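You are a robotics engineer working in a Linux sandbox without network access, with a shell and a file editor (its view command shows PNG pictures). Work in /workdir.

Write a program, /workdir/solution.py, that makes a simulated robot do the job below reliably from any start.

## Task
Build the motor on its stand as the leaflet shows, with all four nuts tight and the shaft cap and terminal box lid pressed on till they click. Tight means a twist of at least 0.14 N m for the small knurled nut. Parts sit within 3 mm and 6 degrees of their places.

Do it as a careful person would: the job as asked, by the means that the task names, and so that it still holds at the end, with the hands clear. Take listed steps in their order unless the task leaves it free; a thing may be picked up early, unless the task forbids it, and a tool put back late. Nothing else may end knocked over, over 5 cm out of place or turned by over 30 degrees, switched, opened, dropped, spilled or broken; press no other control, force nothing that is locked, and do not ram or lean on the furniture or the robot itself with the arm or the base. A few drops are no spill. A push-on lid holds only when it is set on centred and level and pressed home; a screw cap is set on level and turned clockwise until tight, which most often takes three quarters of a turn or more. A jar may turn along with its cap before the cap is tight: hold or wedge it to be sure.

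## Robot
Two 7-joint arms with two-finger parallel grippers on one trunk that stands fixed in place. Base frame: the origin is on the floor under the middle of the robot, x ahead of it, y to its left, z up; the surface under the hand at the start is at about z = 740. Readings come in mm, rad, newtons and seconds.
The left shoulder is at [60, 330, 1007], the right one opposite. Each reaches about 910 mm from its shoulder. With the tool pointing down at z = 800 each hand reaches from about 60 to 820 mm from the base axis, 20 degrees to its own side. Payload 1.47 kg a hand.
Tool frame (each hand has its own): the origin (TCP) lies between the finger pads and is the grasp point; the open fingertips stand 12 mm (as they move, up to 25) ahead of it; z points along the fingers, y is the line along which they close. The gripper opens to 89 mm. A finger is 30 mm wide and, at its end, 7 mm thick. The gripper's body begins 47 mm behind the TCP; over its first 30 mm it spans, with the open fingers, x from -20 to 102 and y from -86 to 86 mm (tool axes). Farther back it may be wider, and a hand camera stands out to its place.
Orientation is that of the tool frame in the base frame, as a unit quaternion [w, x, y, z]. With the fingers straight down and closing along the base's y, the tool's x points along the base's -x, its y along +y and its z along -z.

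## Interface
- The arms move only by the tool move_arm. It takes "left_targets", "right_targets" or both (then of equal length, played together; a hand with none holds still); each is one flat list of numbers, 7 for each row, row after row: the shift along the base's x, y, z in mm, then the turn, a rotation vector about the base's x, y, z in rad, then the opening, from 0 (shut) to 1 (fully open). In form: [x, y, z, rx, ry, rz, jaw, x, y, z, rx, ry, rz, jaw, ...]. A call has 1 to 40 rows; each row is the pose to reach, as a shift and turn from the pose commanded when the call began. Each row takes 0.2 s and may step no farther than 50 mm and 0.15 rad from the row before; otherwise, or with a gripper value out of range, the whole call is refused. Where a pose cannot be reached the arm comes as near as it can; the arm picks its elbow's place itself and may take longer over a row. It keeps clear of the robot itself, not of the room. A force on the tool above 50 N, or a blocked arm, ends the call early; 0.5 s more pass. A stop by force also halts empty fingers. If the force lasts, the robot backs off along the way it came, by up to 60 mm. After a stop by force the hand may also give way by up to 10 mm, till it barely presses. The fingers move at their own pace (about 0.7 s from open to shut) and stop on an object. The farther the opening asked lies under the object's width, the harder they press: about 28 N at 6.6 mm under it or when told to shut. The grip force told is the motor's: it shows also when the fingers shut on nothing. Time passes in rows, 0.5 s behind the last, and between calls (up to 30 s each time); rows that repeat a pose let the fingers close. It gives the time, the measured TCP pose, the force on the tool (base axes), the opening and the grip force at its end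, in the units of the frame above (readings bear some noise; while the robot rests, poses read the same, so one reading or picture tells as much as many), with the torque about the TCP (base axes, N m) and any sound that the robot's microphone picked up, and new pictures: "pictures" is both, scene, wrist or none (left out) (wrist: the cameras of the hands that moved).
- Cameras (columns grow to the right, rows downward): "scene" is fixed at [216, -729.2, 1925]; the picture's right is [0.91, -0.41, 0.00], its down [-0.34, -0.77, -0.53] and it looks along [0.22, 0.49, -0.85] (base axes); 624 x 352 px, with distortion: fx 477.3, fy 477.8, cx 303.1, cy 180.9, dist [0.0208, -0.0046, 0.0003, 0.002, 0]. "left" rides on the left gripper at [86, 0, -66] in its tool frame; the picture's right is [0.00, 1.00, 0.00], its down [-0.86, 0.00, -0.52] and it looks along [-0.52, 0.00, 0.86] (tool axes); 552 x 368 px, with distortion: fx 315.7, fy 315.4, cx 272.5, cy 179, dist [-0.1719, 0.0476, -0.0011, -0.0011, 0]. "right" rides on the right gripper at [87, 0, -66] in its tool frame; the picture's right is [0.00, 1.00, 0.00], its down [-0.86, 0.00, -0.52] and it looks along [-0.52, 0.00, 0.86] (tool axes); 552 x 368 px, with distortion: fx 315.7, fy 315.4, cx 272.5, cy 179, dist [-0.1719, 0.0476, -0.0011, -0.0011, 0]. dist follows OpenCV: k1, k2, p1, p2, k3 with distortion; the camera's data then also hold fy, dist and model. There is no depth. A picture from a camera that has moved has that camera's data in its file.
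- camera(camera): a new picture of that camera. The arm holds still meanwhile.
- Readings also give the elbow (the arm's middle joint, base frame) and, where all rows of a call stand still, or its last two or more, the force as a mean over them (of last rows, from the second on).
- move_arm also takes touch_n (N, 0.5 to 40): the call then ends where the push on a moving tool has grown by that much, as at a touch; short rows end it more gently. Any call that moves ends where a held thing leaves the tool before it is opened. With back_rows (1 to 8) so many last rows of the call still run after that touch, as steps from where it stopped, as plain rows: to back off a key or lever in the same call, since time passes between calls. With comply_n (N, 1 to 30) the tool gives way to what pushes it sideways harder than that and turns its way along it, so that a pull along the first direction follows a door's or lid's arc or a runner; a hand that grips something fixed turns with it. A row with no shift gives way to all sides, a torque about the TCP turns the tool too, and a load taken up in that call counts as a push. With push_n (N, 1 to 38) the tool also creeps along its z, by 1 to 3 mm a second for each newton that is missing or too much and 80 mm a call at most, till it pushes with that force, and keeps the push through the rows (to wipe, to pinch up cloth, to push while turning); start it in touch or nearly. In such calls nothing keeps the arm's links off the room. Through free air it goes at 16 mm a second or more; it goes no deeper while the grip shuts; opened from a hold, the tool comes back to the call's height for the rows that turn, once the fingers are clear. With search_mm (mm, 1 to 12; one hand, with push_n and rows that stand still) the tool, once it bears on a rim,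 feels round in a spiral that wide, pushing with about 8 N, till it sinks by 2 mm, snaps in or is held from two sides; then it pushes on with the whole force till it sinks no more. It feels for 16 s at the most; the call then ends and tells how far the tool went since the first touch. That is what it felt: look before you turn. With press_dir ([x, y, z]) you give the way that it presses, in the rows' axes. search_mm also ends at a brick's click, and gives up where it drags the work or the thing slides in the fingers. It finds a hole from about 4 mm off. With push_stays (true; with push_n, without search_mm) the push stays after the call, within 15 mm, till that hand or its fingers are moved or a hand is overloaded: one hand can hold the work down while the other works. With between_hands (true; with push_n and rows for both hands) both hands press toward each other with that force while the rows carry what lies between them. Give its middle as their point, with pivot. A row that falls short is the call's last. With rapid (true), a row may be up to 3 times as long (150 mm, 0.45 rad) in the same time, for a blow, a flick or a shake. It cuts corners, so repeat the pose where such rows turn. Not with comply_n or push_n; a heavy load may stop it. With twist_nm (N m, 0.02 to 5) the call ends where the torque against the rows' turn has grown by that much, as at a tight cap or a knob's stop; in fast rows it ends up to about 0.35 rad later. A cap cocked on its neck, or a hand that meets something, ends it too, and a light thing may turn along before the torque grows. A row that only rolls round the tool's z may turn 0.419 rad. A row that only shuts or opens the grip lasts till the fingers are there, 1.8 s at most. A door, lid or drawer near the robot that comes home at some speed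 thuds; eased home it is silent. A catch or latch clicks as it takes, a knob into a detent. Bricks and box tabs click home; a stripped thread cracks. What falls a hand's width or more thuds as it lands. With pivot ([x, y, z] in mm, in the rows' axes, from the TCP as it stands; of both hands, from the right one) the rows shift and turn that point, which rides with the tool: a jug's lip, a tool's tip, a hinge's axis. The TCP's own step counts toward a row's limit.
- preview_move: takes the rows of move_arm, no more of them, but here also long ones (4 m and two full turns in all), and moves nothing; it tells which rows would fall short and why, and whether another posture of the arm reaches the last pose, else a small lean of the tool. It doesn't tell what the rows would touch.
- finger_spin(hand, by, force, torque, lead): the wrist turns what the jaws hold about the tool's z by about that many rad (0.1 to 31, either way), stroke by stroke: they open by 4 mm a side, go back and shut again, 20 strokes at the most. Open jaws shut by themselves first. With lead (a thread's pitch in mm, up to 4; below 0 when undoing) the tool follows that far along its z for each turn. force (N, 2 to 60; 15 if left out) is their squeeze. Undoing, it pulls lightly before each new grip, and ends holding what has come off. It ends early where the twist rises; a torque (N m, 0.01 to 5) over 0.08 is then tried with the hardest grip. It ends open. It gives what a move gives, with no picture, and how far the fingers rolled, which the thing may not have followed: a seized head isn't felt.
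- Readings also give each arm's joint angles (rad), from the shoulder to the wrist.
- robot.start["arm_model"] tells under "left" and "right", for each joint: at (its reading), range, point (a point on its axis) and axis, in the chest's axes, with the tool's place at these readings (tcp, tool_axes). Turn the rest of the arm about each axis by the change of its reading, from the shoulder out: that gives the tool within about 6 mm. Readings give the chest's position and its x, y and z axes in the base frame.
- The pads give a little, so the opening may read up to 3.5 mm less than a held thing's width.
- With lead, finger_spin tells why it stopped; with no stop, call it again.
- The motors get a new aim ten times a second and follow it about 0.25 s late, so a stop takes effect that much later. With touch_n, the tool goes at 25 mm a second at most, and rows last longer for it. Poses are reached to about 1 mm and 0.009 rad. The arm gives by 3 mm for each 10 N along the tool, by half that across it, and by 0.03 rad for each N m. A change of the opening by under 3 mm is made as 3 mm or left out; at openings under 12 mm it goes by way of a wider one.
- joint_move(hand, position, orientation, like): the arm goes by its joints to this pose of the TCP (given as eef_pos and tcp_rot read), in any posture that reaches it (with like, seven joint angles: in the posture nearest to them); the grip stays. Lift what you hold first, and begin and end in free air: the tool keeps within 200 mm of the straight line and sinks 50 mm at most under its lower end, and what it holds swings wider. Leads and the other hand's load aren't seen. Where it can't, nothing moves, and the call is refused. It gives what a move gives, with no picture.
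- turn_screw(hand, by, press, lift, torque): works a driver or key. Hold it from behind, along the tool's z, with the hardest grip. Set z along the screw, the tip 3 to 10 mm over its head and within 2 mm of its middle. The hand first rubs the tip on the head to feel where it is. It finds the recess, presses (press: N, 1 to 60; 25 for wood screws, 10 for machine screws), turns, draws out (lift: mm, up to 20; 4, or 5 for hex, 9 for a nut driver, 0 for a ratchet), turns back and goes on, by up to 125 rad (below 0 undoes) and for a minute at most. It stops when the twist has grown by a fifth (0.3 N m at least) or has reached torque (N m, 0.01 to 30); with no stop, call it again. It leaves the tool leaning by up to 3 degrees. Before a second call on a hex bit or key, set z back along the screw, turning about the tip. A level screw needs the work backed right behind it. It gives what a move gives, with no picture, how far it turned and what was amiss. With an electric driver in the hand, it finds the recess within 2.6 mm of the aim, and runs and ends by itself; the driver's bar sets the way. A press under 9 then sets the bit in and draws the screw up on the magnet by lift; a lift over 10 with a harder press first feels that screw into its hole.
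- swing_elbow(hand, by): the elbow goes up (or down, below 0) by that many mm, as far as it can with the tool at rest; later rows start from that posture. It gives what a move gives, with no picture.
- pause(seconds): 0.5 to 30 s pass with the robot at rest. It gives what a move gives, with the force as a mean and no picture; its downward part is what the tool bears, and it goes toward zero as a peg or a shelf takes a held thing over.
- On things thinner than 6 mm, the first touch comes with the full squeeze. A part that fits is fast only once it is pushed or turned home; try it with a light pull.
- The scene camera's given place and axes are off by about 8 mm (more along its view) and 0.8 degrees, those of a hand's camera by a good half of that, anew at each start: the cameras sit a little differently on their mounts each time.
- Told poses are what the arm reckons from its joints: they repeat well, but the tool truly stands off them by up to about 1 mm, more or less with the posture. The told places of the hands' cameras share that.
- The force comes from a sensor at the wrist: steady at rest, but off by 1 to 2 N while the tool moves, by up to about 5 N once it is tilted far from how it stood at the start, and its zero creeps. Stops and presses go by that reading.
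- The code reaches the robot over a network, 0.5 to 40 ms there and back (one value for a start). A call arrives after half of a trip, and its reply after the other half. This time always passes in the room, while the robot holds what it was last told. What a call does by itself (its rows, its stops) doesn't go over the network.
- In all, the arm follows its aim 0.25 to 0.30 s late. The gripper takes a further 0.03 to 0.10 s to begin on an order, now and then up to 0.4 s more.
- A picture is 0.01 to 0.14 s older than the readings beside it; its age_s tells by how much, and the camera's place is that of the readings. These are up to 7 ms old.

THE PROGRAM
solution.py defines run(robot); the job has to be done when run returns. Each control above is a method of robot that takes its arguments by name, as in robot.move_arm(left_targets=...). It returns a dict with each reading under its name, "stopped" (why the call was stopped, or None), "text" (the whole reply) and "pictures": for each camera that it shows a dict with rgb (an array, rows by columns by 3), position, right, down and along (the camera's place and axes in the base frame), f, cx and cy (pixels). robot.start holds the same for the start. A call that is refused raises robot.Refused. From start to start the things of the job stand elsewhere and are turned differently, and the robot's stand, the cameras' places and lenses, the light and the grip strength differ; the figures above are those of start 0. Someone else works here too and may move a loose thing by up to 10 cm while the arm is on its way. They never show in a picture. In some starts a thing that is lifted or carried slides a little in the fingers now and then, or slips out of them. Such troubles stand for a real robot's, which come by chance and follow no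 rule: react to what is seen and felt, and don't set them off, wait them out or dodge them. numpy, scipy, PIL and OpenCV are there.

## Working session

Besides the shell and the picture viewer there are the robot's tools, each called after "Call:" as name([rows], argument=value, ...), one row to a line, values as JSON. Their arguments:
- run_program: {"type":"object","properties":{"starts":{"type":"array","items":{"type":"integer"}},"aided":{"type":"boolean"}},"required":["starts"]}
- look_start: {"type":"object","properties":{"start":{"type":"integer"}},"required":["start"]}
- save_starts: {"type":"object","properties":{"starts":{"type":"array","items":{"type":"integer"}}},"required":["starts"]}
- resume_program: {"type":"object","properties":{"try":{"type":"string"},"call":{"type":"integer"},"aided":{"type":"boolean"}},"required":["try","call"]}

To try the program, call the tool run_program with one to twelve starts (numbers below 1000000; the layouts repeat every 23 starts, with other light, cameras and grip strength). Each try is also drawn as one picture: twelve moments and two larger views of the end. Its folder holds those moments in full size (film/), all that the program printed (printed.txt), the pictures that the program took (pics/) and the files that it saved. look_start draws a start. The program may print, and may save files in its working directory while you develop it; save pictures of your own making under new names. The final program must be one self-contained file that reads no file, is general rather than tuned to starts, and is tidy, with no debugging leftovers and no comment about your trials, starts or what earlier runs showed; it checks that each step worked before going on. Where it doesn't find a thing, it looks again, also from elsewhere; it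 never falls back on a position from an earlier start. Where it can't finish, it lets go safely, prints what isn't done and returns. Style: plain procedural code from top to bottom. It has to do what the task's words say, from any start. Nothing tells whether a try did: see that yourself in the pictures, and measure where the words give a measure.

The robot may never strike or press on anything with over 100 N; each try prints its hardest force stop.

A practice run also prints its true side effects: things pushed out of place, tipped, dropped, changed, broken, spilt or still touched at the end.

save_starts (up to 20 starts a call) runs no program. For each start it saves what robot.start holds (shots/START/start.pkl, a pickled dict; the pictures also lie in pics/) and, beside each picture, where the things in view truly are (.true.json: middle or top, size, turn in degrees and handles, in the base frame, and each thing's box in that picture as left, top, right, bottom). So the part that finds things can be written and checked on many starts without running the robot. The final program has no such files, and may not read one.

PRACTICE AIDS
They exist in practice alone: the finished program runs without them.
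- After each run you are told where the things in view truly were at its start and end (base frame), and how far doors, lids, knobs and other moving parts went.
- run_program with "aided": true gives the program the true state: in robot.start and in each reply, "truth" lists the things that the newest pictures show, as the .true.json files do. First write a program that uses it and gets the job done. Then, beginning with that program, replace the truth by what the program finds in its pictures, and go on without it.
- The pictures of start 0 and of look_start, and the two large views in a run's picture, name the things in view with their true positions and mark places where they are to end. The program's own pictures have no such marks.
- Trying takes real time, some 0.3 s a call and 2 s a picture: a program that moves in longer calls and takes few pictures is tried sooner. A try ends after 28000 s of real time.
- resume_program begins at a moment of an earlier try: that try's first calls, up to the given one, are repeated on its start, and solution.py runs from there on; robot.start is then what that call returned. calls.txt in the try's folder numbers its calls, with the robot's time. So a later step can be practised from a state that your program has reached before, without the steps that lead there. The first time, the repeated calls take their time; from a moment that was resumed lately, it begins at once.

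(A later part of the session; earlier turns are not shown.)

```bash
cd /workdir; ls; ls src tmp | head -100; wc -l src/*.py; cat src/80_handling.py
```

```text
__pycache__
pics
runs
shots
solution.py
src
start0
tmp
src:
00_head.py
10_geometry.py
20_models.py
30_motion.py
40_vision.py
50_finding.py
60_survey.py
70_planning.py
80_handling.py
90_job.py
dev.py
old

tmp:
a.png
b.png
ba.py
base.py
c5
c6
cal.py
clean_v1.py
col.py
cr.py
d0.txt
d1.txt
det.py
det0.txt
det1.txt
det2.py
det3.py
ds.py
e0.txt
e1.py
e1.txt
e2.py
e3.py
e4.py
e5.py
ed1.py
edge.py
exs.py
final.py
h0.png
h1.png
h11.png
h3.png
h7.png
h8.png
inject_drops.py
inject_off.py
inject_rand.py
lay.py
lg.py
m0.png
m1.png
m2.png
mk.sh
mon.py
mont.py
mounts.pkl
need.py
o.jpg
o2.jpg
plan.py
plan2.py
pm.py
rep.py
sheet.py
slips.py
src_016
src_v1
stat.py
sumlog.py
t1.py
t10.py
t11.py
t12.py
t13.py
t14.py
t15.py
t16.py
t17.py
t18.py
t2.py
t3.py
t38.py
t4.py
t5.py
t6.py
t7.py
t8.py
t9.py
undef.py
util.py
x6.pkl
x7.pkl
zoom.py
   15 src/00_head.py
  153 src/10_geometry.py
   78 src/20_models.py
  232 src/30_motion.py
  186 src/40_vision.py
  290 src/50_finding.py
  260 src/60_survey.py
  224 src/70_planning.py
  356 src/80_handling.py
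   90 src/90_job.py
  128 src/dev.py
 2012 total
# ---------------------------------------------------------------- taking the parts

def approach(step):
    """Brings a hand over the step's part, and looks until the part lies where the hand expects it."""
    kind = step.kind
    for attempt in range(8):
        if not any(part["kind"] == kind for part in state["parts"]):
            look_everywhere(kind)
        parts = [part for part in state["parts"] if part["kind"] == kind]
        if not parts:
            break
        part = min(parts, key=lambda part: apart(part["pose"][0], placed_at(step)[0]) * (1 + len(part["missed"])))
        if not parts[-1]["missed"] and parts[-1].get("put aside"):
            part = parts[-1]
        name, yaw, pitch, direct = plan_grasp(part, step)
        make_room(name)
        gap, spot = open_gap(kind) if kind == "stator" else 60, spot_under(kind, part["pose"])
        above = np.r_[grip_tips(kind, part["pose"], yaw, pitch)[:2], top_of(kind, part["pose"]) + 32 + abs(pitch) / 4]
        above = raised_clear(tool_place(above, yaw, pitch, gap), yaw, pitch, gap)
        part["missed"].append((yaw, pitch))
        travel(name, within_reach(name, above, yaw, pitch), yaw, pitch, gap)
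        part["missed"].pop()
        if leans(kind, part["pose"]):
            return part, name, yaw, pitch, direct
        pose, quality = identify(snap(name), kind, spot, 12, part["pose"])
        off, turned = np.linalg.norm(pose[0] - part["pose"][0]), np.degrees(turn_vector(pose[1] @ part["pose"][1].T))
        if quality > 0.2:
            part["pose"] = pose
            if off < 5 and np.linalg.norm(turned) < 8:
                return part, name, yaw + turned[2], pitch, direct
        if attempt % 3 == 2:
            look_again(part)
        elif quality <= 0.2:
            forget_part(part)
            look_near(kind, spot)
    raise Trouble("the %s wasn't found" % kind)


def close_on(name, kind, pose):
    """Closes the fingers on a loose part; to pinch a flat washer up, they press on what it lies on."""
    size = PARTS[kind]
    if kind == "washer" and not on_support(kind, pose) and not leans(kind, pose):
        move(name, rest=5, push_n=16)
        reply = move(name, gap=size.width - 3, rest=5, push_n=16)
    else:
        reply = move(name, gap=size.width - size.squeeze, rest=2)
    return -4 < hands[name]["gap"] - size.width < 2.2 and reply[name + "_gripper_force"] >= 1.5


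def draw_clear(name, part):
    """Sets the shut fingertips on a part that is hemmed in, and draws it toward the open."""
    maps, rim = obstacles(loose_things(part) + built_things()), rim_of(MODEL[part["kind"]], part["pose"])
    top = rim[rim[:, 2] > rim[:, 2].max() - 1].mean(0)
    way = min((rz(angle) @ (30, 0, 0) for angle in ANY),
              key=lambda way: sum(crowding(rim + way * share, maps) for share in (0.4, 0.8, 1.4)))
    poses = [(wrist_yaw(name, top, heading(way) + yaw), pitch) for yaw, pitch in grid(QUARTERS, range(-30, 31, 10))]
    yaw, pitch = min(poses, key=lambda pose: awkward(name, top, *pose, 0, 30, maps) + abs(pose[1])
                     + abs(wrap(pose[0] - heading(way), 180)) / 9)
    place = tool_place(top, yaw, pitch, 0)
    travel(name, raised_clear(place + (0, 0, 20), yaw, pitch, 0), yaw, pitch, 0)
    if move(name, [(place - (0, 0, 8), yaw, pitch)], touch_n=4)["stopped"] and hands[name]["p"][2] < place[2] + 5:
        shift(name, (0, 0, -2))
        shift(name, way, touch_n=20, step=4)
    rise(name, 50)


def grasp(name, part, yaw, pitch):
    """Goes down round a loose part by touch, grips it and lifts it."""
    hand, kind, pose = hands[name], part["kind"], part["pose"]
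    tips = grip_tips(kind, pose, yaw, pitch)
    place = tool_place(tips, yaw, pitch, PARTS[kind].width)
    above = place + (0, 0, top_of(kind, pose) + 10 + abs(pitch) / 4 - tips[2])
    move(name, gap=open_gap(kind))
    settle(name, raised_clear(above, yaw, pitch, open_gap(kind), part), yaw, pitch)
    if not move(name, [(place, yaw, pitch)], touch_n=6)["stopped"] and hand["p"][2] > place[2] + 1:
        move(name, [(place, yaw, pitch)], touch_n=6)
    part["missed"].append((yaw, pitch))
    blocked = hand["p"][2] > place[2] + 3
    if blocked or not close_on(name, kind, pose):
        move(name, gap=open_gap(kind), rest=2)
        rise(name, 50)
        if blocked and len(part["missed"]) > 2 and not on_support(kind, pose):
            draw_clear(name, part)
        look_again(part)
        raise Trouble("the fingers didn't get hold of the %s" % kind)
    place, axes = compose(invert((hand["p"], hand["R"])), pose)
    hand.update(held=(place * (1, 0, 1), axes), kind=kind)
    forget_part(part)
    if on_support(kind, pose):
        state["supports"].append((MODEL[SUPPORT[kind][0]], pose))
    elif way_out(kind, pose).any():
        check_hold(name, shift(name, way_out(kind, pose) + (0, 0, 3), touch_n=10, step=4))
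    rise(name, 55 if kind == "rotor" else 25)


def level_pitch(name):
    return level_of(hands[name]["held"][1])


def place_for(name, foot, yaw, pitch):
    """Where the TCP is when the held part's foot is at this place."""
    return foot - tool_axes(yaw, pitch) @ hands[name]["held"][0]


def foot_height(name):
    return held_pose(name)[0][2] - TABLE


def lower(name, z, push):
    """Lowers the held part toward z till it meets something, allowing for the arm's give. Gives its foot's height."""
    check_hold(name, shift(name, (0, 0, z - 4 - 0.8 * push - foot_height(name)), touch_n=push, step=4))
    return foot_height(name)


def open_fingers(name):
    move(name, gap=hands[name]["gap"] + 8, rest=2)


def set_down(name, step):
    """Puts the held part aside, to be taken again: upright if the hand can slant so far, else on its side."""
    level = level_pitch(name)
    pitches = [level + turned for turned in (0, -90, 90, -180, 180)]
    pitch = next(pitch for pitch in pitches if LEANED_OVER - 3 < pitch < LEANED_BACK + 3)
    pose, yaw = plan_set_down(name, step, pitch)
    above, z = 51 if step.kind == "rotor" else 26, pose[0][2] - TABLE
    place = raised_clear(place_for(name, pose[0] + (0, 0, above), yaw, pitch), yaw, pitch, hands[name]["gap"])
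    travel(name, place + (0, 0, 4), yaw, pitch)
    settle(name, place, yaw, pitch)
    if not feel_in(name, step._replace(seat=z - 5, caught=z + 24, push=4), 4.0):
        rise(name, above)
        raise Trouble("the %s can't be put down" % step.kind)
    open_fingers(name)
    hands[name]["held"] = None
    note_part(step.kind, pose)
    state["parts"][-1]["put aside"] = True
    rise(name, above + 14)


# ---------------------------------------------------------------- setting the parts in

def measure_hold(name, view):
    """Finds the part in the fingers anew: where it was gripped, or else slid down and swung round."""
    hand = hands[name]
    kind, level = hand["kind"], rz(hand["yaw"])
    model, pivot, square, long = MODEL[kind], PARTS[kind].tips + 3, kind in SQUARE, kind == "rotor"
    expected = compose(view["tool"], hand["held"])
    pose, share = fit([view], model, expected, (0.1 if long else 0.7, 0.3, 0.1, 0, 0, square), (), level, pivot)
    swings = np.arange(-45, 46) if long else np.arange(-24, 25, 12)
    slid = search(view, model, expected, grid([0], [0], np.arange(-15, 5, 0.5), [0], swings, [0]), level, pivot)
    slid, slid_share = fit([view], model, slid, (0.2, 0.3, 1, 0, 0.5, square), (), level, pivot)
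    swung = not long and lean_of(expected[1].T @ slid[1]) > 6
    if slid_share > max(share + 0.2 - 0.06 * apart(pose[0], expected[0]), 0.55 * swung):
        pose = slid
    hand["held"] = compose(invert(view["tool"]), pose)
    if swung and pose is slid:
        raise Trouble("the %s has swung round in the fingers" % kind)


def follow_stand(view, others):
    """Fits the stand's pose anew, for this hand and posture. Gives the share of its edges that were found."""
    steps = np.arange(-4, 4.1)
    crept = search(view, MODEL["stand"], state["stand"], grid(steps, steps, [0], [0], [0], steps / 2), others=others)
    (stand, share), (crept, crept_share) = (fit([view], MODEL["stand"], pose, (1, 1, 0, 0, 0, 0.5), others)
                                            for pose in (state["stand"], crept))
    state["stand"] = crept if crept_share > share + 0.08 else stand
    return max(share, crept_share)


def find_stand_again(name):
    """Looks from high up for a stand that has been moved."""
    for turned in (30, 150):
        view, old = look_at(name, state["stand"][0] + (0, 0, 55), 400, turned, -12), state["stand"]
        for size, angle, blur in ((110, 32, 2.5), (12, 6, 1.0)):
            steps = np.linspace(-size, size, 45)
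            moves = grid(steps, steps, [0], [0], [0], np.linspace(-angle, angle, 11))
            state["stand"] = search(view, MODEL["stand"], state["stand"], moves, others=motor(), blur=blur)
        if follow_stand(view, motor()) > 0.4:
            return
        state["stand"] = old
    raise Trouble("the stand wasn't found")


def line_up(name, step):
    """Brings the held part over its place, looks at both, and lines them up."""
    hand = hands[name]
    for _ in range(4):
        pitch = level_pitch(name)
        yaw = way_in(name, step, pitch, obstacles(loose_things()))[1]
        travel(name, place_for(name, placed_at(step, step.hover + 3)[0], yaw, pitch), yaw, pitch)
        view = snap(name)
        measure_hold(name, view)
        if follow_stand(view, motor() + [(MODEL[step.kind], held_pose(name))]) < 0.31:
            find_stand_again(name)
        elif abs(level_pitch(name) - pitch) < 6:
            break
    else:
        raise Trouble("the %s can't be lined up" % step.kind)
    if step.kind in SQUARE:
        yaw = hand["yaw"] + wrap(heading(state["stand"][1][:, 0]) - heading(held_pose(name)[1][:, 0]), 90)
    if step.kind == "rotor":
        pitch = level_pitch(name)
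    settle(name, place_for(name, placed_at(step, step.hover - 4)[0], yaw, pitch), yaw, pitch)


def feel_in(name, step, sidestep):
    """Lowers the held part by touch. Where it meets a rim, tries again sidestep mm to each side."""
    hand = hands[name]
    middle = hand["p"]
    for angle in range(0, 420 if sidestep else 1, 60):
        if angle:
            rise(name, 5)
            aside = np.r_[middle[:2], hand["p"][2]] + rz(angle) @ (sidestep, 0, 0)
            settle(name, aside, hand["yaw"], hand["pitch"])
        if lower(name, step.seat, step.push) < step.caught or state["fast"]:
            return True
    return False


def press_home(name, step):
    """Pushes a part that is in the rest of its way, as hard as the grip allows."""
    if step.kind in FASTENED:
        for push in (12, 20):
            if not state["fast"]:
                lower(name, step.seat, push)
    elif foot_height(name) > step.seat + 2:
        lower(name, step.seat, 2 * step.push)


def start_thread(name, step):
    """Gives the nut its first turn under a light push. True if it then holds against a pull."""
    check_hold(name, roll(name, -STROKE, push_n=4))
    start = foot_height(name)
    reply = shift(name, (0, 0, 8), touch_n=6, step=1)
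    check_hold(name, reply)
    return bool(reply["stopped"]) and foot_height(name) < min(start + 2.5, step.caught + 1.5)


def screw_down(name, step):
    """Runs the nut down its stud stroke by stroke, and tightens it."""
    hand, width = hands[name], PARTS["nut"].width
    for stroke in range(11):
        roll(name, STROKE, before=width + 8.5)
        if stroke == 0:
            settle(name, tool_place(placed_at(step, 123.5)[0], 0, 0, width), hand["yaw"], 0)
        if roll(name, -STROKE, before=width - 3.6, twist_nm=0.08)["stopped"]:
            break
    for torque in (0.22, 0.22, 0.18):
        if "torque" in (call("finger_spin", hand=name, by=6.0, lead=1.0, torque=torque)["stopped"] or ""):
            state["fast"] = True
            break
    hand["jaw"] = hand["gap"] / FULL_GAP


def tamp(name, step):
    """Presses a part that was let go above its seat down with the fingertips, till it lies flush or clicks."""
    hand, fastened = hands[name], step.kind in FASTENED
    gap, yaw, pitch = 4 if fastened else 14, hand["yaw"], hand["pitch"]
    top = np.r_[state["released"][1][:2], TABLE + step.seat + PARTS[step.kind].height]
    flush = tool_place(top, yaw, pitch, gap)
    for push in (8, 16, 30):
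        move(name, [(flush + (0, 0, 14), yaw, pitch)], step=15)
        move(name, gap=gap)
        move(name, [(flush - (0, 0, 4 + 0.8 * push), yaw, pitch)], touch_n=push, step=4)
        if state["fast"] if fastened else hand["p"][2] < flush[2] + 1.5:
            break
    rise(name, 12)
    move(name, gap=open_gap(step.kind))


def set_in(name, step):
    """Lowers the held part into its place, makes it fast and lets go of it."""
    for sidestep in (0, 0, 1.6, 3.0):
        line_up(name, step)
        if feel_in(name, step, sidestep) and (step.kind != "nut" or start_thread(name, step)):
            break
        rise(name, step.hover - foot_height(name))
    else:
        raise Trouble("the %s doesn't go in" % step.kind)
    if step.kind == "nut":
        release(name)
        screw_down(name, step)
        open_fingers(name)
        return
    press_home(name, step)
    loose = not state["fast"] if step.kind in FASTENED else step.kind == "bearing" and foot_height(name) > step.seat + 2
    release(name)
    open_fingers(name)
    if loose:
        tamp(name, step)


def find_in_place(name, step):
    """Looks at the step's place from above. Gives the part's pose there, if any, and whether that is its seat."""
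    hand, part, model = hands[name], PARTS[step.kind], MODEL[step.kind]
    tips = placed_at(step, max(step.hover + part.tips, step.seat + part.height + 25))[0]
    yaw, pitch = hand["yaw"], hand["pitch"]
    travel(name, within_reach(name, tool_place(tips, yaw, pitch, hand["gap"]), yaw, pitch), yaw, pitch, within=np.inf)
    view, goal, others, square = snap(name), placed_at(step), built_things(), step.kind in SQUARE
    follow_stand(view, motor() + [(model, goal)])
    goal = placed_at(step)
    share = fit([view], model, goal, (0.5, 0.5, 0.3, 0, 0, 2 * square), others)[1]
    aside = np.arange(-6, 7, 1.5) if step.hover < 100 else [0]
    pose = search(view, model, goal, grid(aside, aside, np.arange(2, step.hover - step.seat - 9, 0.7), [0], [0], [0]),
                  others=others)
    pose, high_share = fit([view], model, pose, (0.3, 0.3, 2, 3, 3, 2 * square), others)
    if high_share > max(share + 0.15, 0.72 if step.kind == "washer" else 0.55) and pose[0][2] > goal[0][2] + 3:
        return pose, False
    least = 0.25 if step.kind != "washer" else 0.1 if state["released"][1][2] > TABLE + step.caught else -1
    return (goal, True) if share > least else (None, False)


def out_of_reach():
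    """By how much the farthest place that needs an upright hand lies beyond both arms' reach."""
    places = [placed_at(step, step.hover + PARTS[step.kind].tips + 28)[0]
              for step in STEPS if not PARTS[step.kind].pitch]
    return max(min(stretch(name, place, 0, 0) for name in hands) for place in places) - REACH


def slide_stand(name, way):
    """Takes the empty stand by its bearing seat, with one finger behind it, and slides it along way."""
    hand, stand = hands[name], state["stand"]
    across = heading(way) + wrap(heading(stand[1][:, 0]) - heading(way), 90)
    yaw = min((wrist_yaw(name, stand[0], across + side) for side in (90, -90)),
              key=lambda yaw: strain(name, stand[0], yaw, 0) + turning(name, stand[0], yaw))
    make_room(name)
    travel(name, tool_place(stand[0] + (0, 0, 100), yaw, 0, 40), yaw, 0, 46)
    if follow_stand(snap(name), ()) < 0.4:
        return
    settle(name, tool_place(state["stand"][0] + (0, 0, 72), yaw, 0, 40), yaw, 0)
    if not shift(name, (0, 0, -21), touch_n=8)["stopped"]:
        move(name, gap=25, rest=2)
        start = hand["p"]
        shift(name, way, touch_n=38, step=4)
        state["stand"] = state["stand"][0] + (hand["p"] - start) * (1, 1, 0), state["stand"][1]
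        move(name, gap=46, rest=2)
    rise(name, 50)


def draw_stand_near():
    """Where the far studs are out of reach, slides the stand toward an arm, by 4 cm at the most."""
    home, free = state["stand"][0], obstacles(loose_things())[0]
    name = nearer_hand(home)
    inward = unit((shoulder(name) - home) * (1, 1, 0))
    for _ in range(3):
        (place, axes), beyond = state["stand"], out_of_reach()
        if beyond < 3:
            break
        base = grid(np.linspace(-100, 100, 41), np.linspace(-65, 65, 27), [0]) @ axes.T + place
        ways = [home + length * rz(angle) @ inward - place
                for length, angle in grid(range(6, 41, 2), range(-30, 31, 10))]
        slide_stand(name, min(ways, key=lambda way: 10 * abs(beyond + 10 - way @ inward)
                              + crowding(base + way, [free, 0 * free])))
        if follow_stand(snap(name), ()) < 0.45:
            find_stand_again(name)
```

```bash
cd /workdir; cat src/00_head.py src/10_geometry.py src/20_models.py src/30_motion.py
```

```text
"""Builds the fan motor on its stand in the order of the leaflet.

The hand cameras find the parts and are calibrated on the stand. Each part is measured
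where it lies, again in the fingers, set in by touch, and checked before the next one.
Lengths are in mm and angles in degrees; a part's frame has its origin under its middle.
"""
from collections import namedtuple
from contextlib import suppress
from functools import lru_cache

import cv2
import numpy as np
from scipy import ndimage
from scipy.spatial.transform import Rotation

# ---------------------------------------------------------------- geometry

def unit(v):
    return v / (np.linalg.norm(v, axis=-1, keepdims=True) + 1e-12)


def turn(vector):
    return Rotation.from_rotvec(vector).as_matrix()


def turn_vector(R):
    return Rotation.from_matrix(R).as_rotvec()


def rz(degrees):
    return turn([0, 0, np.radians(degrees)])


def heading(v):
    return np.degrees(np.arctan2(v[1], v[0]))


def wrap(angle, period=360.0):
    return (angle + period / 2) % period - period / 2


def apart(a, b):
    """How far two places lie apart in plan."""
    return np.linalg.norm(np.subtract(a, b)[..., :2], axis=-1)


def grid(*ranges):
    """All combinations of the given values, one per row."""
    return np.stack(np.meshgrid(*ranges, indexing="ij"), -1).reshape(-1, len(ranges)).astype(float)


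def resample(rows, along, count):
    """So many rows, evenly spaced by the measure along."""
    return np.transpose([np.interp(np.linspace(0, along[-1], count), along, column) for column in np.transpose(rows)])


def lean_of(R):
    """Angle between a frame's z and the vertical, in degrees."""
    return np.degrees(np.arccos(np.clip(R[2, 2], -1, 1)))


def tool_axes(yaw, pitch):
    """Fingers down at pitch 0; a positive pitch swings them away from the camera's side."""
    return rz(yaw) @ turn([0, -np.radians(pitch), 0]) @ np.diag([-1.0, 1.0, -1.0])


def compose(a, b):
    """A pose is (place, axes). This is b, given in the frame a."""
    return a[0] + a[1] @ b[0], a[1] @ b[1]


def invert(a):
    return -a[1].T @ a[0], a[1].T


def varied(pose, moves, pivot, frame=np.eye(3)):
    """A stack of poses: this one shifted and turned (mm, degrees, in frame) about a point on its axis."""
    centre, turns = pose[0] + pivot * pose[1][:, 2], turn(np.radians(moves[:, 3:]) @ frame.T)
    return centre + moves[:, :3] @ frame.T + turns @ (pose[0] - centre), turns @ pose[1]


def points_at(pose, points):
    """Where a model's points are at a pose, or at each of a stack of poses."""
    return points @ np.swapaxes(pose[1], -1, -2) + pose[0][..., None, :]


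def upright(x, y, z, yaw=0.0):
    return np.array([x, y, z], float), rz(yaw)


def tube(inner, outer, low, high, edges="tbis", x=0.0, y=0.0):
    """Solid of a model. Edges that show: t top, b bottom, i inner top, j inner bottom, s sides."""
    return "tube", edges, (x, y, inner, outer, low, high)


def box(x0, x1, y0, y1, low, high, edges="tbs"):
    return "box", edges, (x0, x1, y0, y1, low, high)


def outline(model, eye):
    """Points and tangents along a model's edges, as seen from eye (model frame)."""
    points, tangents = [np.zeros((0, 3))], [np.zeros((0, 3))]

    def circle(x, y, r, z):
        a = np.linspace(0, 2 * np.pi, int(np.clip(4.5 * r, 20, 120)), endpoint=False)
        points.append(np.c_[x + r * np.cos(a), y + r * np.sin(a), z + 0 * a])
        tangents.append(np.c_[-np.sin(a), np.cos(a), 0 * a])

    def line(a, b):
        a, b = np.array(a), np.array(b)
        length = np.linalg.norm(b - a)
        end = min(2 / length, 0.33)
        t = np.linspace(end, 1 - end, int(np.clip(length / 1.6, 2, 70)))[:, None]
        points.append(a + (b - a) * t)
        tangents.append((b - a) / length + 0 * t)

    for kind, edges, size in model:
        if kind == "tube":
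            x, y, inner, outer, low, high = size
            for letter, r, z in (("t", outer, high), ("b", outer, low), ("i", inner, high), ("j", inner, low)):
                if letter in edges and r > 0:
                    circle(x, y, r, z)
            if "s" in edges:
                toward = np.arctan2(eye[1] - y, eye[0] - x)
                side = np.arccos(min(1, outer / (np.hypot(eye[0] - x, eye[1] - y) + 1e-6)))
                for a in (toward - side, toward + side):
                    at = x + outer * np.cos(a), y + outer * np.sin(a)
                    line((*at, low), (*at, high))
        else:
            x0, x1, y0, y1, low, high = size
            corners = (x0, y0), (x1, y0), (x1, y1), (x0, y1)
            for a, b in zip(corners, corners[1:] + corners[:1]):
                for letter, one, two in (("t", (*a, high), (*b, high)), ("b", (*a, low), (*b, low)),
                                         ("s", (*a, low), (*a, high))):
                    if letter in edges:
                        line(one, two)
    return np.vstack(points), np.vstack(tangents)


def with_all_edges(model):
    return [(shape, "tbijs", size) for shape, _, size in model]


def rim_of(model, pose):
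    return points_at(pose, outline(with_all_edges(model), (1e3, 0, 0))[0])


def hidden(model, pose, points, eye, slack=0.15):
    """Which points a model at this pose hides from the eye (base frame)."""
    start = (points - pose[0]) @ pose[1]
    way = (eye - pose[0]) @ pose[1] - start
    way[abs(way) < 1e-9] = 1e-9
    hit = np.zeros(len(points), bool)
    for kind, _, size in model:
        if kind == "tube":
            x, y, inner, outer, low, high = size
            a, b = (low - 0.01 - start[:, 2]) / way[:, 2], (high - slack - start[:, 2]) / way[:, 2]
            enter, leave = np.maximum(np.minimum(a, b), 0), np.minimum(np.maximum(a, b), 1)
            q, d = start[:, :2] - (x, y), way[:, :2]
            nearest = np.clip(-(q * d).sum(1) / (d * d).sum(1), enter, np.maximum(leave, enter))
            r = [np.linalg.norm(q + d * t[:, None], axis=1) for t in (nearest, enter, leave)]
            hit |= (leave > enter) & (r[0] < outer - slack) & ((np.maximum(r[1], r[2]) > inner + slack) | (inner == 0))
        else:
            a, b = (np.add(size[0::2], slack) - start) / way, (np.subtract(size[1::2], slack) - start) / way
            hit |= np.maximum(np.minimum(a, b).max(1), 0) < np.minimum(np.maximum(a, b).min(1), 1)
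    return hit


# ---------------------------------------------------------------- the things of the job

TABLE = 740.0
STUDS = [(32.1, 32.1), (-32.1, -32.1), (32.1, -32.1), (-32.1, 32.1)]
CUP_X, BOX_X = -69.25, 78.3

MODEL = {
    "stand": [box(-100, 100, -65, 65, 0, 11, "t"), box(-94.3, 104.2, -46.1, 46.1, 40.4, 48, "tb"),
              tube(15.15, 20, 48, 58, "ti"), tube(36.5, 41.05, 48, 64.1, "ti"),
              tube(15.25, 18.35, 48, 71.4, x=CUP_X), box(56, 100.6, -22.3, 22.3, 48, 76.2),
              box(57.8, 98.8, -20.5, 20.5, 76.1, 76.2, "t")]
             + [tube(0, 8, 48, 64.1, "t", x, y) for x, y in STUDS]
             + [tube(0, 2.7, 64.1, 117, "s", x, y) for x, y in STUDS],
    "washer": [tube(9.5, 14.4, 0, 2, "ti")],
    "washer rest": [box(-30, 30, -24, 24, -18, -10, "t"), box(-6.8, 6.8, -20, 20, -10, 0, "t")],
    "bearing": [tube(4.95, 15, 0, 8.9, "ti"), tube(7.7, 12.6, 8.89, 8.9, "ti")],
    "stator": [tube(22.5, 41.2, 12.3, 32.2, "tbs"), tube(23.8, 34.9, 32.2, 40, "ti"), tube(25, 33.5, 40, 43, ""),
               tube(25, 34, 0, 12.3, "")] + [tube(3.5, 9.05, 12.3, 32.2, "tbis", x, y) for x, y in STUDS],
    "rotor": [tube(0, 5, 0, 39.8, ""), tube(0, 20.3, 39.8, 64.7, "tbs"), tube(0, 18.9, 64.7, 67.7, "t"),
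              tube(0, 7, 67.7, 80, "ts"), tube(0, 4.8, 80, 113, "s"), tube(0, 4, 113, 145, "s"),
              tube(0, 2.8, 145, 146, "t")],
    "rotor holder": [tube(0, 56, -9, 41, "")],
    "spacer": [tube(5.55, 8.4, 0, 8, "tis")],
    "shield": [tube(0, 40.9, 0, 25, "tbs"), tube(5.5, 19.25, 25, 35.3)]
              + [tube(3.45, 9, 0, 24.8, "tbis", x, y) for x, y in STUDS],
    "nut": [tube(3, 10.3, 10.3, 21), tube(3, 5.35, 0, 10.3, "")],
    "seal": [tube(5, 10.35, 0, 8)],
    "fan": [tube(0, 39.5, 0, 3, "t"), tube(4, 10.9, 3, 24.2, "tis")],
    "cap": [tube(4, 9, 0, 13.3, "tbs"), tube(0, 7.4, 13.3, 15, "t")],
    "lid": [box(-22.6, 22.6, -22.6, 22.6, 6, 15.5), box(-20, 20, -20, 20, 0, 6, "")],
    "capacitor": [tube(0, 15.1, 0, 55.2, "tbs"), tube(0, 15.1, 36.2, 46, "tb"), tube(0, 7, 55.2, 63, "")],
}

# What a part lies on at first, if not on the table, and how high its foot is there.
SUPPORT = {"washer": ("washer rest", 18.0), "rotor": ("rotor holder", 9.0)}
SQUARE = ("stator", "shield", "lid")

# radius, height: its size. width, tips: the fingers' gap on it and their tips' height over its foot.
# squeeze: how far the fingers close under that gap. pitch: the most that the hand may slant when setting it in.
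# waist: where on its axis it is gripped when it has fallen over. tilts: the ways in which it comes to rest.
Part = namedtuple("Part", "radius height width tips squeeze pitch waist tilts", defaults=[(0,)])
PARTS = {
    "stator": Part(50, 43, 82.0, 15.0, 15, 0, 22.0),
    "shield": Part(50, 35, 38.5, 27.0, 15, 0, 35.0),
    "rotor": Part(45, 146, 8.0, 115.0, 15, 60, 121.0, (0, 90)),
    "fan": Part(40, 24, 21.8, 17.0, 15, 0, 24.0),
    "washer": Part(30, 2, 28.8, -3.0, 15, 10, 1.0),
    "lid": Part(28, 16, 45.2, 7.5, 15, 10, 11.0),
    "bearing": Part(15, 9, 30.0, 4.0, 15, 0, 5.0),
    "capacitor": Part(15, 63, 30.2, 42.0, 15, 10, 32.0, (0, 90)),
    "nut": Part(10, 21, 20.6, 12.0, 15, 0, 15.6, (0, 90, 180)),
    "cap": Part(9, 15, 18.0, 3.0, 15, 0, 7.0, (0, 90, 180)),
    "seal": Part(10, 8, 20.7, 1.5, 4, 0, 4.0, (0, 90)),
    "spacer": Part(8, 8, 16.8, 1.2, 15, 0, 4.0, (0, 90)),
}

# The leaflet's steps. x, y, seat: where the part's foot ends, in the stand's frame. hover: the foot's
# height for lining up. caught: its height once it is surely in. push: in N. yaws: of the hand against the stand.
Step = namedtuple("Step", "kind x y seat hover caught push yaws")
QUARTERS, ANY = range(0, 360, 90), range(0, 360, 15)
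STEPS = [
    Step("washer", 0, 0, 48, 71, 65, 4, QUARTERS),
    Step("bearing", 0, 0, 50, 70, 57.2, 5, QUARTERS),
    Step("stator", 0, 0, 52, 126, 58, 8, (0, 180)),
    Step("rotor", 0, 0, 17, 103, 45, 5, ANY),
    Step("spacer", 0, 0, 97, 174, 106, 5, ANY),
    Step("bearing", 0, 0, 105, 174, 113, 6, ANY),
    Step("shield", 0, 0, 84, 172, 92, 10, QUARTERS),
    *[Step("nut", x, y, 107.5, 127, 116.3, 4, ()) for x, y in STUDS],
    Step("seal", 0, 0, 119.3, 174, 126, 8, ANY),
    Step("fan", 0, 0, 130, 174, 145, 10, ANY),
    Step("cap", 0, 0, 154.5, 174, 161, 8, ANY),
    Step("lid", BOX_X, 0, 70, 88, 74.5, 8, (180,)),
    Step("capacitor", CUP_X, 0, 48, 83, 62, 8, (-15, 0, 15)),
]
FASTENED = ("nut", "cap", "lid")


# ---------------------------------------------------------------- moving the hands

FULL_GAP = 88.8
REACH = 636.0
OVERHEAD = 215.0
STROKE = 296.0
SIDE = {"left": 1, "right": -1}
PARKED = {name: (400.0, 420.0 * side, 1060.0) for name, side in SIDE.items()}
CAMERA_PLACE = np.array([86.45, 0.0, -66.3])
CAMERA_AXES = Rotation.from_matrix([[0, -0.856, -0.517], [1, 0, 0], [0, -0.517, 0.856]]).as_matrix()

state = {}
hands = {}


class Trouble(Exception):
    """A step didn't work out."""


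def tip_reach(gap):
    """How far the fingertips stand ahead of the TCP: they swing on 55 mm links."""
    return np.sqrt(55.0 ** 2 - (gap / 2 - 9.0) ** 2) - 30.0


def shoulder(name):
    return np.array([60.0, 330.0 * SIDE[name], 1007.0])


def bearing(name, place):
    return heading(place - shoulder(name))


def wrist_yaw(name, place, yaw):
    """The same heading, counted so that the arm's last joint stays in its range."""
    middle = bearing(name, place) + 184 * SIDE[name]
    return middle + wrap(yaw - middle)


def stretch(name, place, yaw, pitch):
    """How far from the shoulder this pose puts the wrist."""
    along = tool_axes(yaw, pitch)[:, 2]
    way = place - 247 * along - shoulder(name)
    return np.linalg.norm(way - 76 * unit(way - (way @ along) * along))


def strain(name, place, yaw, pitch):
    """0 for a pose that the arm takes with ease; grows as it is too far, too far across, or too much turned."""
    turned = abs(yaw - bearing(name, place) - 184 * SIDE[name])
    return (max(0, stretch(name, place, yaw, pitch) - REACH) + max(0, -SIDE[name] * place[1] - 240)
            + max(0, turned - 162) / 3)


def within_reach(name, place, yaw, pitch):
    """The place, drawn in toward the shoulder as far as the arm's reach asks."""
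    inward = unit((shoulder(name) - place) * (1, 1, 0))
    for _ in range(3):
        place = place + inward * max(0, stretch(name, place, yaw, pitch) - REACH - 4)
    return place


def read(reply):
    """Takes over a reply's readings. The told aim is kept unless the hand has left it."""
    state["fast"] |= "snap" in reply["text"] or "click" in reply["text"]
    for name, hand in hands.items():
        if name + "_eef_pos" not in reply:
            continue
        w, x, y, z = reply[name + "_tcp_rot"]
        hand["R"] = Rotation.from_quat([x, y, z, w]).as_matrix()
        hand["told"] = np.array(reply[name + "_eef_pos"], float)
        hand["p"] = hand["told"] + hand["offset"]
        hand["gap"] = reply[name + "_finger_gap"]
        hand["force"] = np.array(reply[name + "_force"], float)
        hand["joints"] = np.array(reply[name + "_joint angles"], float)
        if np.linalg.norm(turn_vector(hand["R"] @ hand["aim"].T)) > 0.014:
            hand["aim"] = hand["R"]
            rough = bearing(name, hand["p"]) + SIDE[name] * (180 + np.degrees(hand["joints"][6]))
            hand["yaw"] = rough + wrap(heading(-hand["R"][:, 0]) - rough)
            hand["pitch"] = np.degrees(np.arcsin(-hand["R"][2, 0]))
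    return reply


def call(control, **arguments):
    robot = state["robot"]
    try:
        return read(getattr(robot, control)(**arguments))
    except robot.Refused as refusal:
        read(robot.pause(seconds=0.5))
        raise Trouble("a move was refused: %s" % refusal)


def move(name, way=(), gap=None, step=40.0, rest=0, **options):
    """Moves through the poses (place, yaw, pitch) of way; rest rows stand still at the end."""
    hand = hands[name]
    if gap is not None:
        hand["jaw"] = float(np.clip(gap / FULL_GAP, 0, 1))
    poses, last = [], np.r_[hand["p"], hand["yaw"], hand["pitch"]]
    for place, yaw, pitch in way:
        goal = np.r_[hand["p"] + np.round(place - hand["p"]), yaw, pitch]
        count = max(np.linalg.norm((goal - last)[:3]) / step, np.linalg.norm((goal - last)[3:]) / 7.5, 1)
        poses += list(np.linspace(last, goal, int(np.ceil(count)) + 1)[1:])
        last = goal
    poses += [last] * (rest if way else max(rest, 1))
    origin = hand["p"]
    while poses:
        count = max(1, sum(abs(pose[3] - hand["yaw"]) + abs(pose[4] - hand["pitch"]) < 170 for pose in poses[:40]))
        batch, poses = poses[:count], poses[count:]
        rows, aim = [], hand["aim"]
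        for pose in batch:
            swing = turn_vector(tool_axes(*pose[3:]) @ aim.T) * bool(way)
            aim = turn(unit(swing) * min(np.linalg.norm(swing), 0.145)) @ aim
            rows.append(np.r_[pose[:3] - origin, turn_vector(aim @ hand["aim"].T), hand["jaw"]])
        origin = batch[-1][:3]
        hand.update(yaw=batch[-1][3], pitch=batch[-1][4], aim=aim)
        reply = call("move_arm", **{name + "_targets": np.concatenate(rows).tolist()}, **options)
        if reply["stopped"] or np.linalg.norm(hand["p"] - origin) > 25:
            break
    return reply


def shift(name, by, **options):
    hand = hands[name]
    return move(name, [(hand["p"] + by, hand["yaw"], hand["pitch"])], **options)


def roll(name, angle, before=None, after=None, **options):
    """Turns the hand about its own axis, with the fingers set to a gap before and after."""
    hand = hands[name]
    rows = []
    if before is not None:
        hand["jaw"] = before / FULL_GAP
        rows.append([0.0] * 6 + [hand["jaw"]])
    for part in np.linspace(0, angle, int(np.ceil(abs(angle) / 23.5)) + 1)[1:]:
        rows.append([0.0] * 3 + turn_vector(rz(part)).tolist() + [hand["jaw"]])
    if after is not None:
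        hand["jaw"] = after / FULL_GAP
        rows.append(rows[-1][:6] + [hand["jaw"]])
    hand.update(yaw=hand["yaw"] + angle, aim=rz(angle) @ hand["aim"])
    return call("move_arm", **{name + "_targets": sum(rows, [])}, **options)


def held_pose(name):
    hand = hands[name]
    return compose((hand["p"], hand["R"]), hand["held"])


def check_hold(name, reply):
    """Notices a part that has left the fingers."""
    hand = hands[name]
    if hand["held"] and ("left the" in (reply["stopped"] or "") or reply[name + "_gripper_force"] < 1.5
                         or hand["gap"] < PARTS[hand["kind"]].width - 5):
        release(name)
        raise Trouble("the %s slipped out of the fingers" % hand["kind"])


def release(name):
    """Notes where the held part has left the hand."""
    state["released"] = name, held_pose(name)[0]
    hands[name]["held"] = None


def route(name, place, yaw, pitch, pace):
    """Poses on the way to a pose, over all that stands between: high for an empty hand, low for a full one."""
    hand = hands[name]
    start = np.array([hand["yaw"] - bearing(name, hand["p"]), hand["pitch"]])
    swing = (yaw - bearing(name, place), pitch) - start
    if apart(hand["p"], place) < 16 and np.linalg.norm(swing) < 12:
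        return []
    places, risk = carrying_way(name, place) if hand["held"] else (np.linspace(hand["p"], place, 200), np.ones(200))
    turned = np.r_[0, np.cumsum(risk[1:] ** -2)] / np.sum(risk[1:] ** -2)
    rows = np.maximum(apart(places[1:], places[:-1]) / pace, np.diff(turned) * np.linalg.norm(swing) / 6.5)
    rows = np.r_[0, np.cumsum(rows)]
    poses = resample(np.c_[places, start + turned[:, None] * swing], rows, int(rows[-1]) + 2)
    poses[:, 3] += [bearing(name, pose[:3]) for pose in poses]
    if hand["held"]:
        heights = ndimage.maximum_filter1d(carrying_heights(name, poses), 3)
        poses[:, 2] = np.minimum(np.maximum.accumulate(heights), np.maximum.accumulate(heights[::-1])[::-1])
    else:
        poses[:, 2] = np.maximum(poses[:, 2], TABLE + OVERHEAD)
    return [(within_reach(name, pose[:3], *pose[3:]), *pose[3:]) for pose in poses]


def travel(name, place, yaw, pitch, gap=None, within=8.0):
    pace = 25.0 if hands[name]["held"] else 44.0
    reply = move(name, route(name, place, yaw, pitch, pace) + [(place, yaw, pitch)], gap, step=pace + 3, rest=1)
    check_hold(name, reply)
    if np.linalg.norm(hands[name]["p"] - place) + abs(hands[name]["yaw"] - yaw) > within:
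        raise Trouble("the %s hand didn't get to where it was sent" % name)


def settle(name, place, yaw, pitch):
    """Corrects the hand's pose until it is as near as the arm's steps allow, or something is in the way."""
    hand = hands[name]
    force = hand["force"]
    for _ in range(4):
        check_hold(name, move(name, [(place, yaw, pitch)], step=20, rest=1))
        if abs(place - hand["p"])[:2].max() < 0.55 or np.linalg.norm(hand["force"] - force) > 5:
            break


def rise(name, by):
    hand = hands[name]
    place = within_reach(name, hand["p"] + (0, 0, by), hand["yaw"], hand["pitch"])
    check_hold(name, move(name, [(place, hand["yaw"], hand["pitch"])], step=15, rest=1))


def unwind(name):
    """Brings an arm, with its hand high up, to its side and back to its easy posture."""
    x, y, z, w = Rotation.from_matrix(tool_axes(50.0 * SIDE[name], 0)).as_quat()
    with suppress(Trouble):
        call("joint_move", hand=name, position=list(PARKED[name]), orientation=[w, x, y, z],
             like=[0.25, -0.3, 0, 2.1, 0, 1.3, -2.5])


def park(name):
    hand, place = hands[name], np.array(PARKED[name])
    if np.linalg.norm(hand["p"] - place) > 15:
        turned = np.clip(hand["yaw"] - bearing(name, hand["p"]), -320, 320)
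        travel(name, place, bearing(name, place) + turned, 0, within=np.inf)


def make_room(name):
    """Parks the other hand, and unwinds an arm whose joints have crept toward their ends."""
    for other, hand in hands.items():
        wound = abs(hand["joints"][[0, 2, 4]]).max() > (2.5 if hand["held"] else 1.9)
        if wound and hand["held"]:
            rise(other, PARKED[other][2] - hand["p"][2])
        if other != name or wound:
            park(other)
        if wound:
            unwind(other)
```

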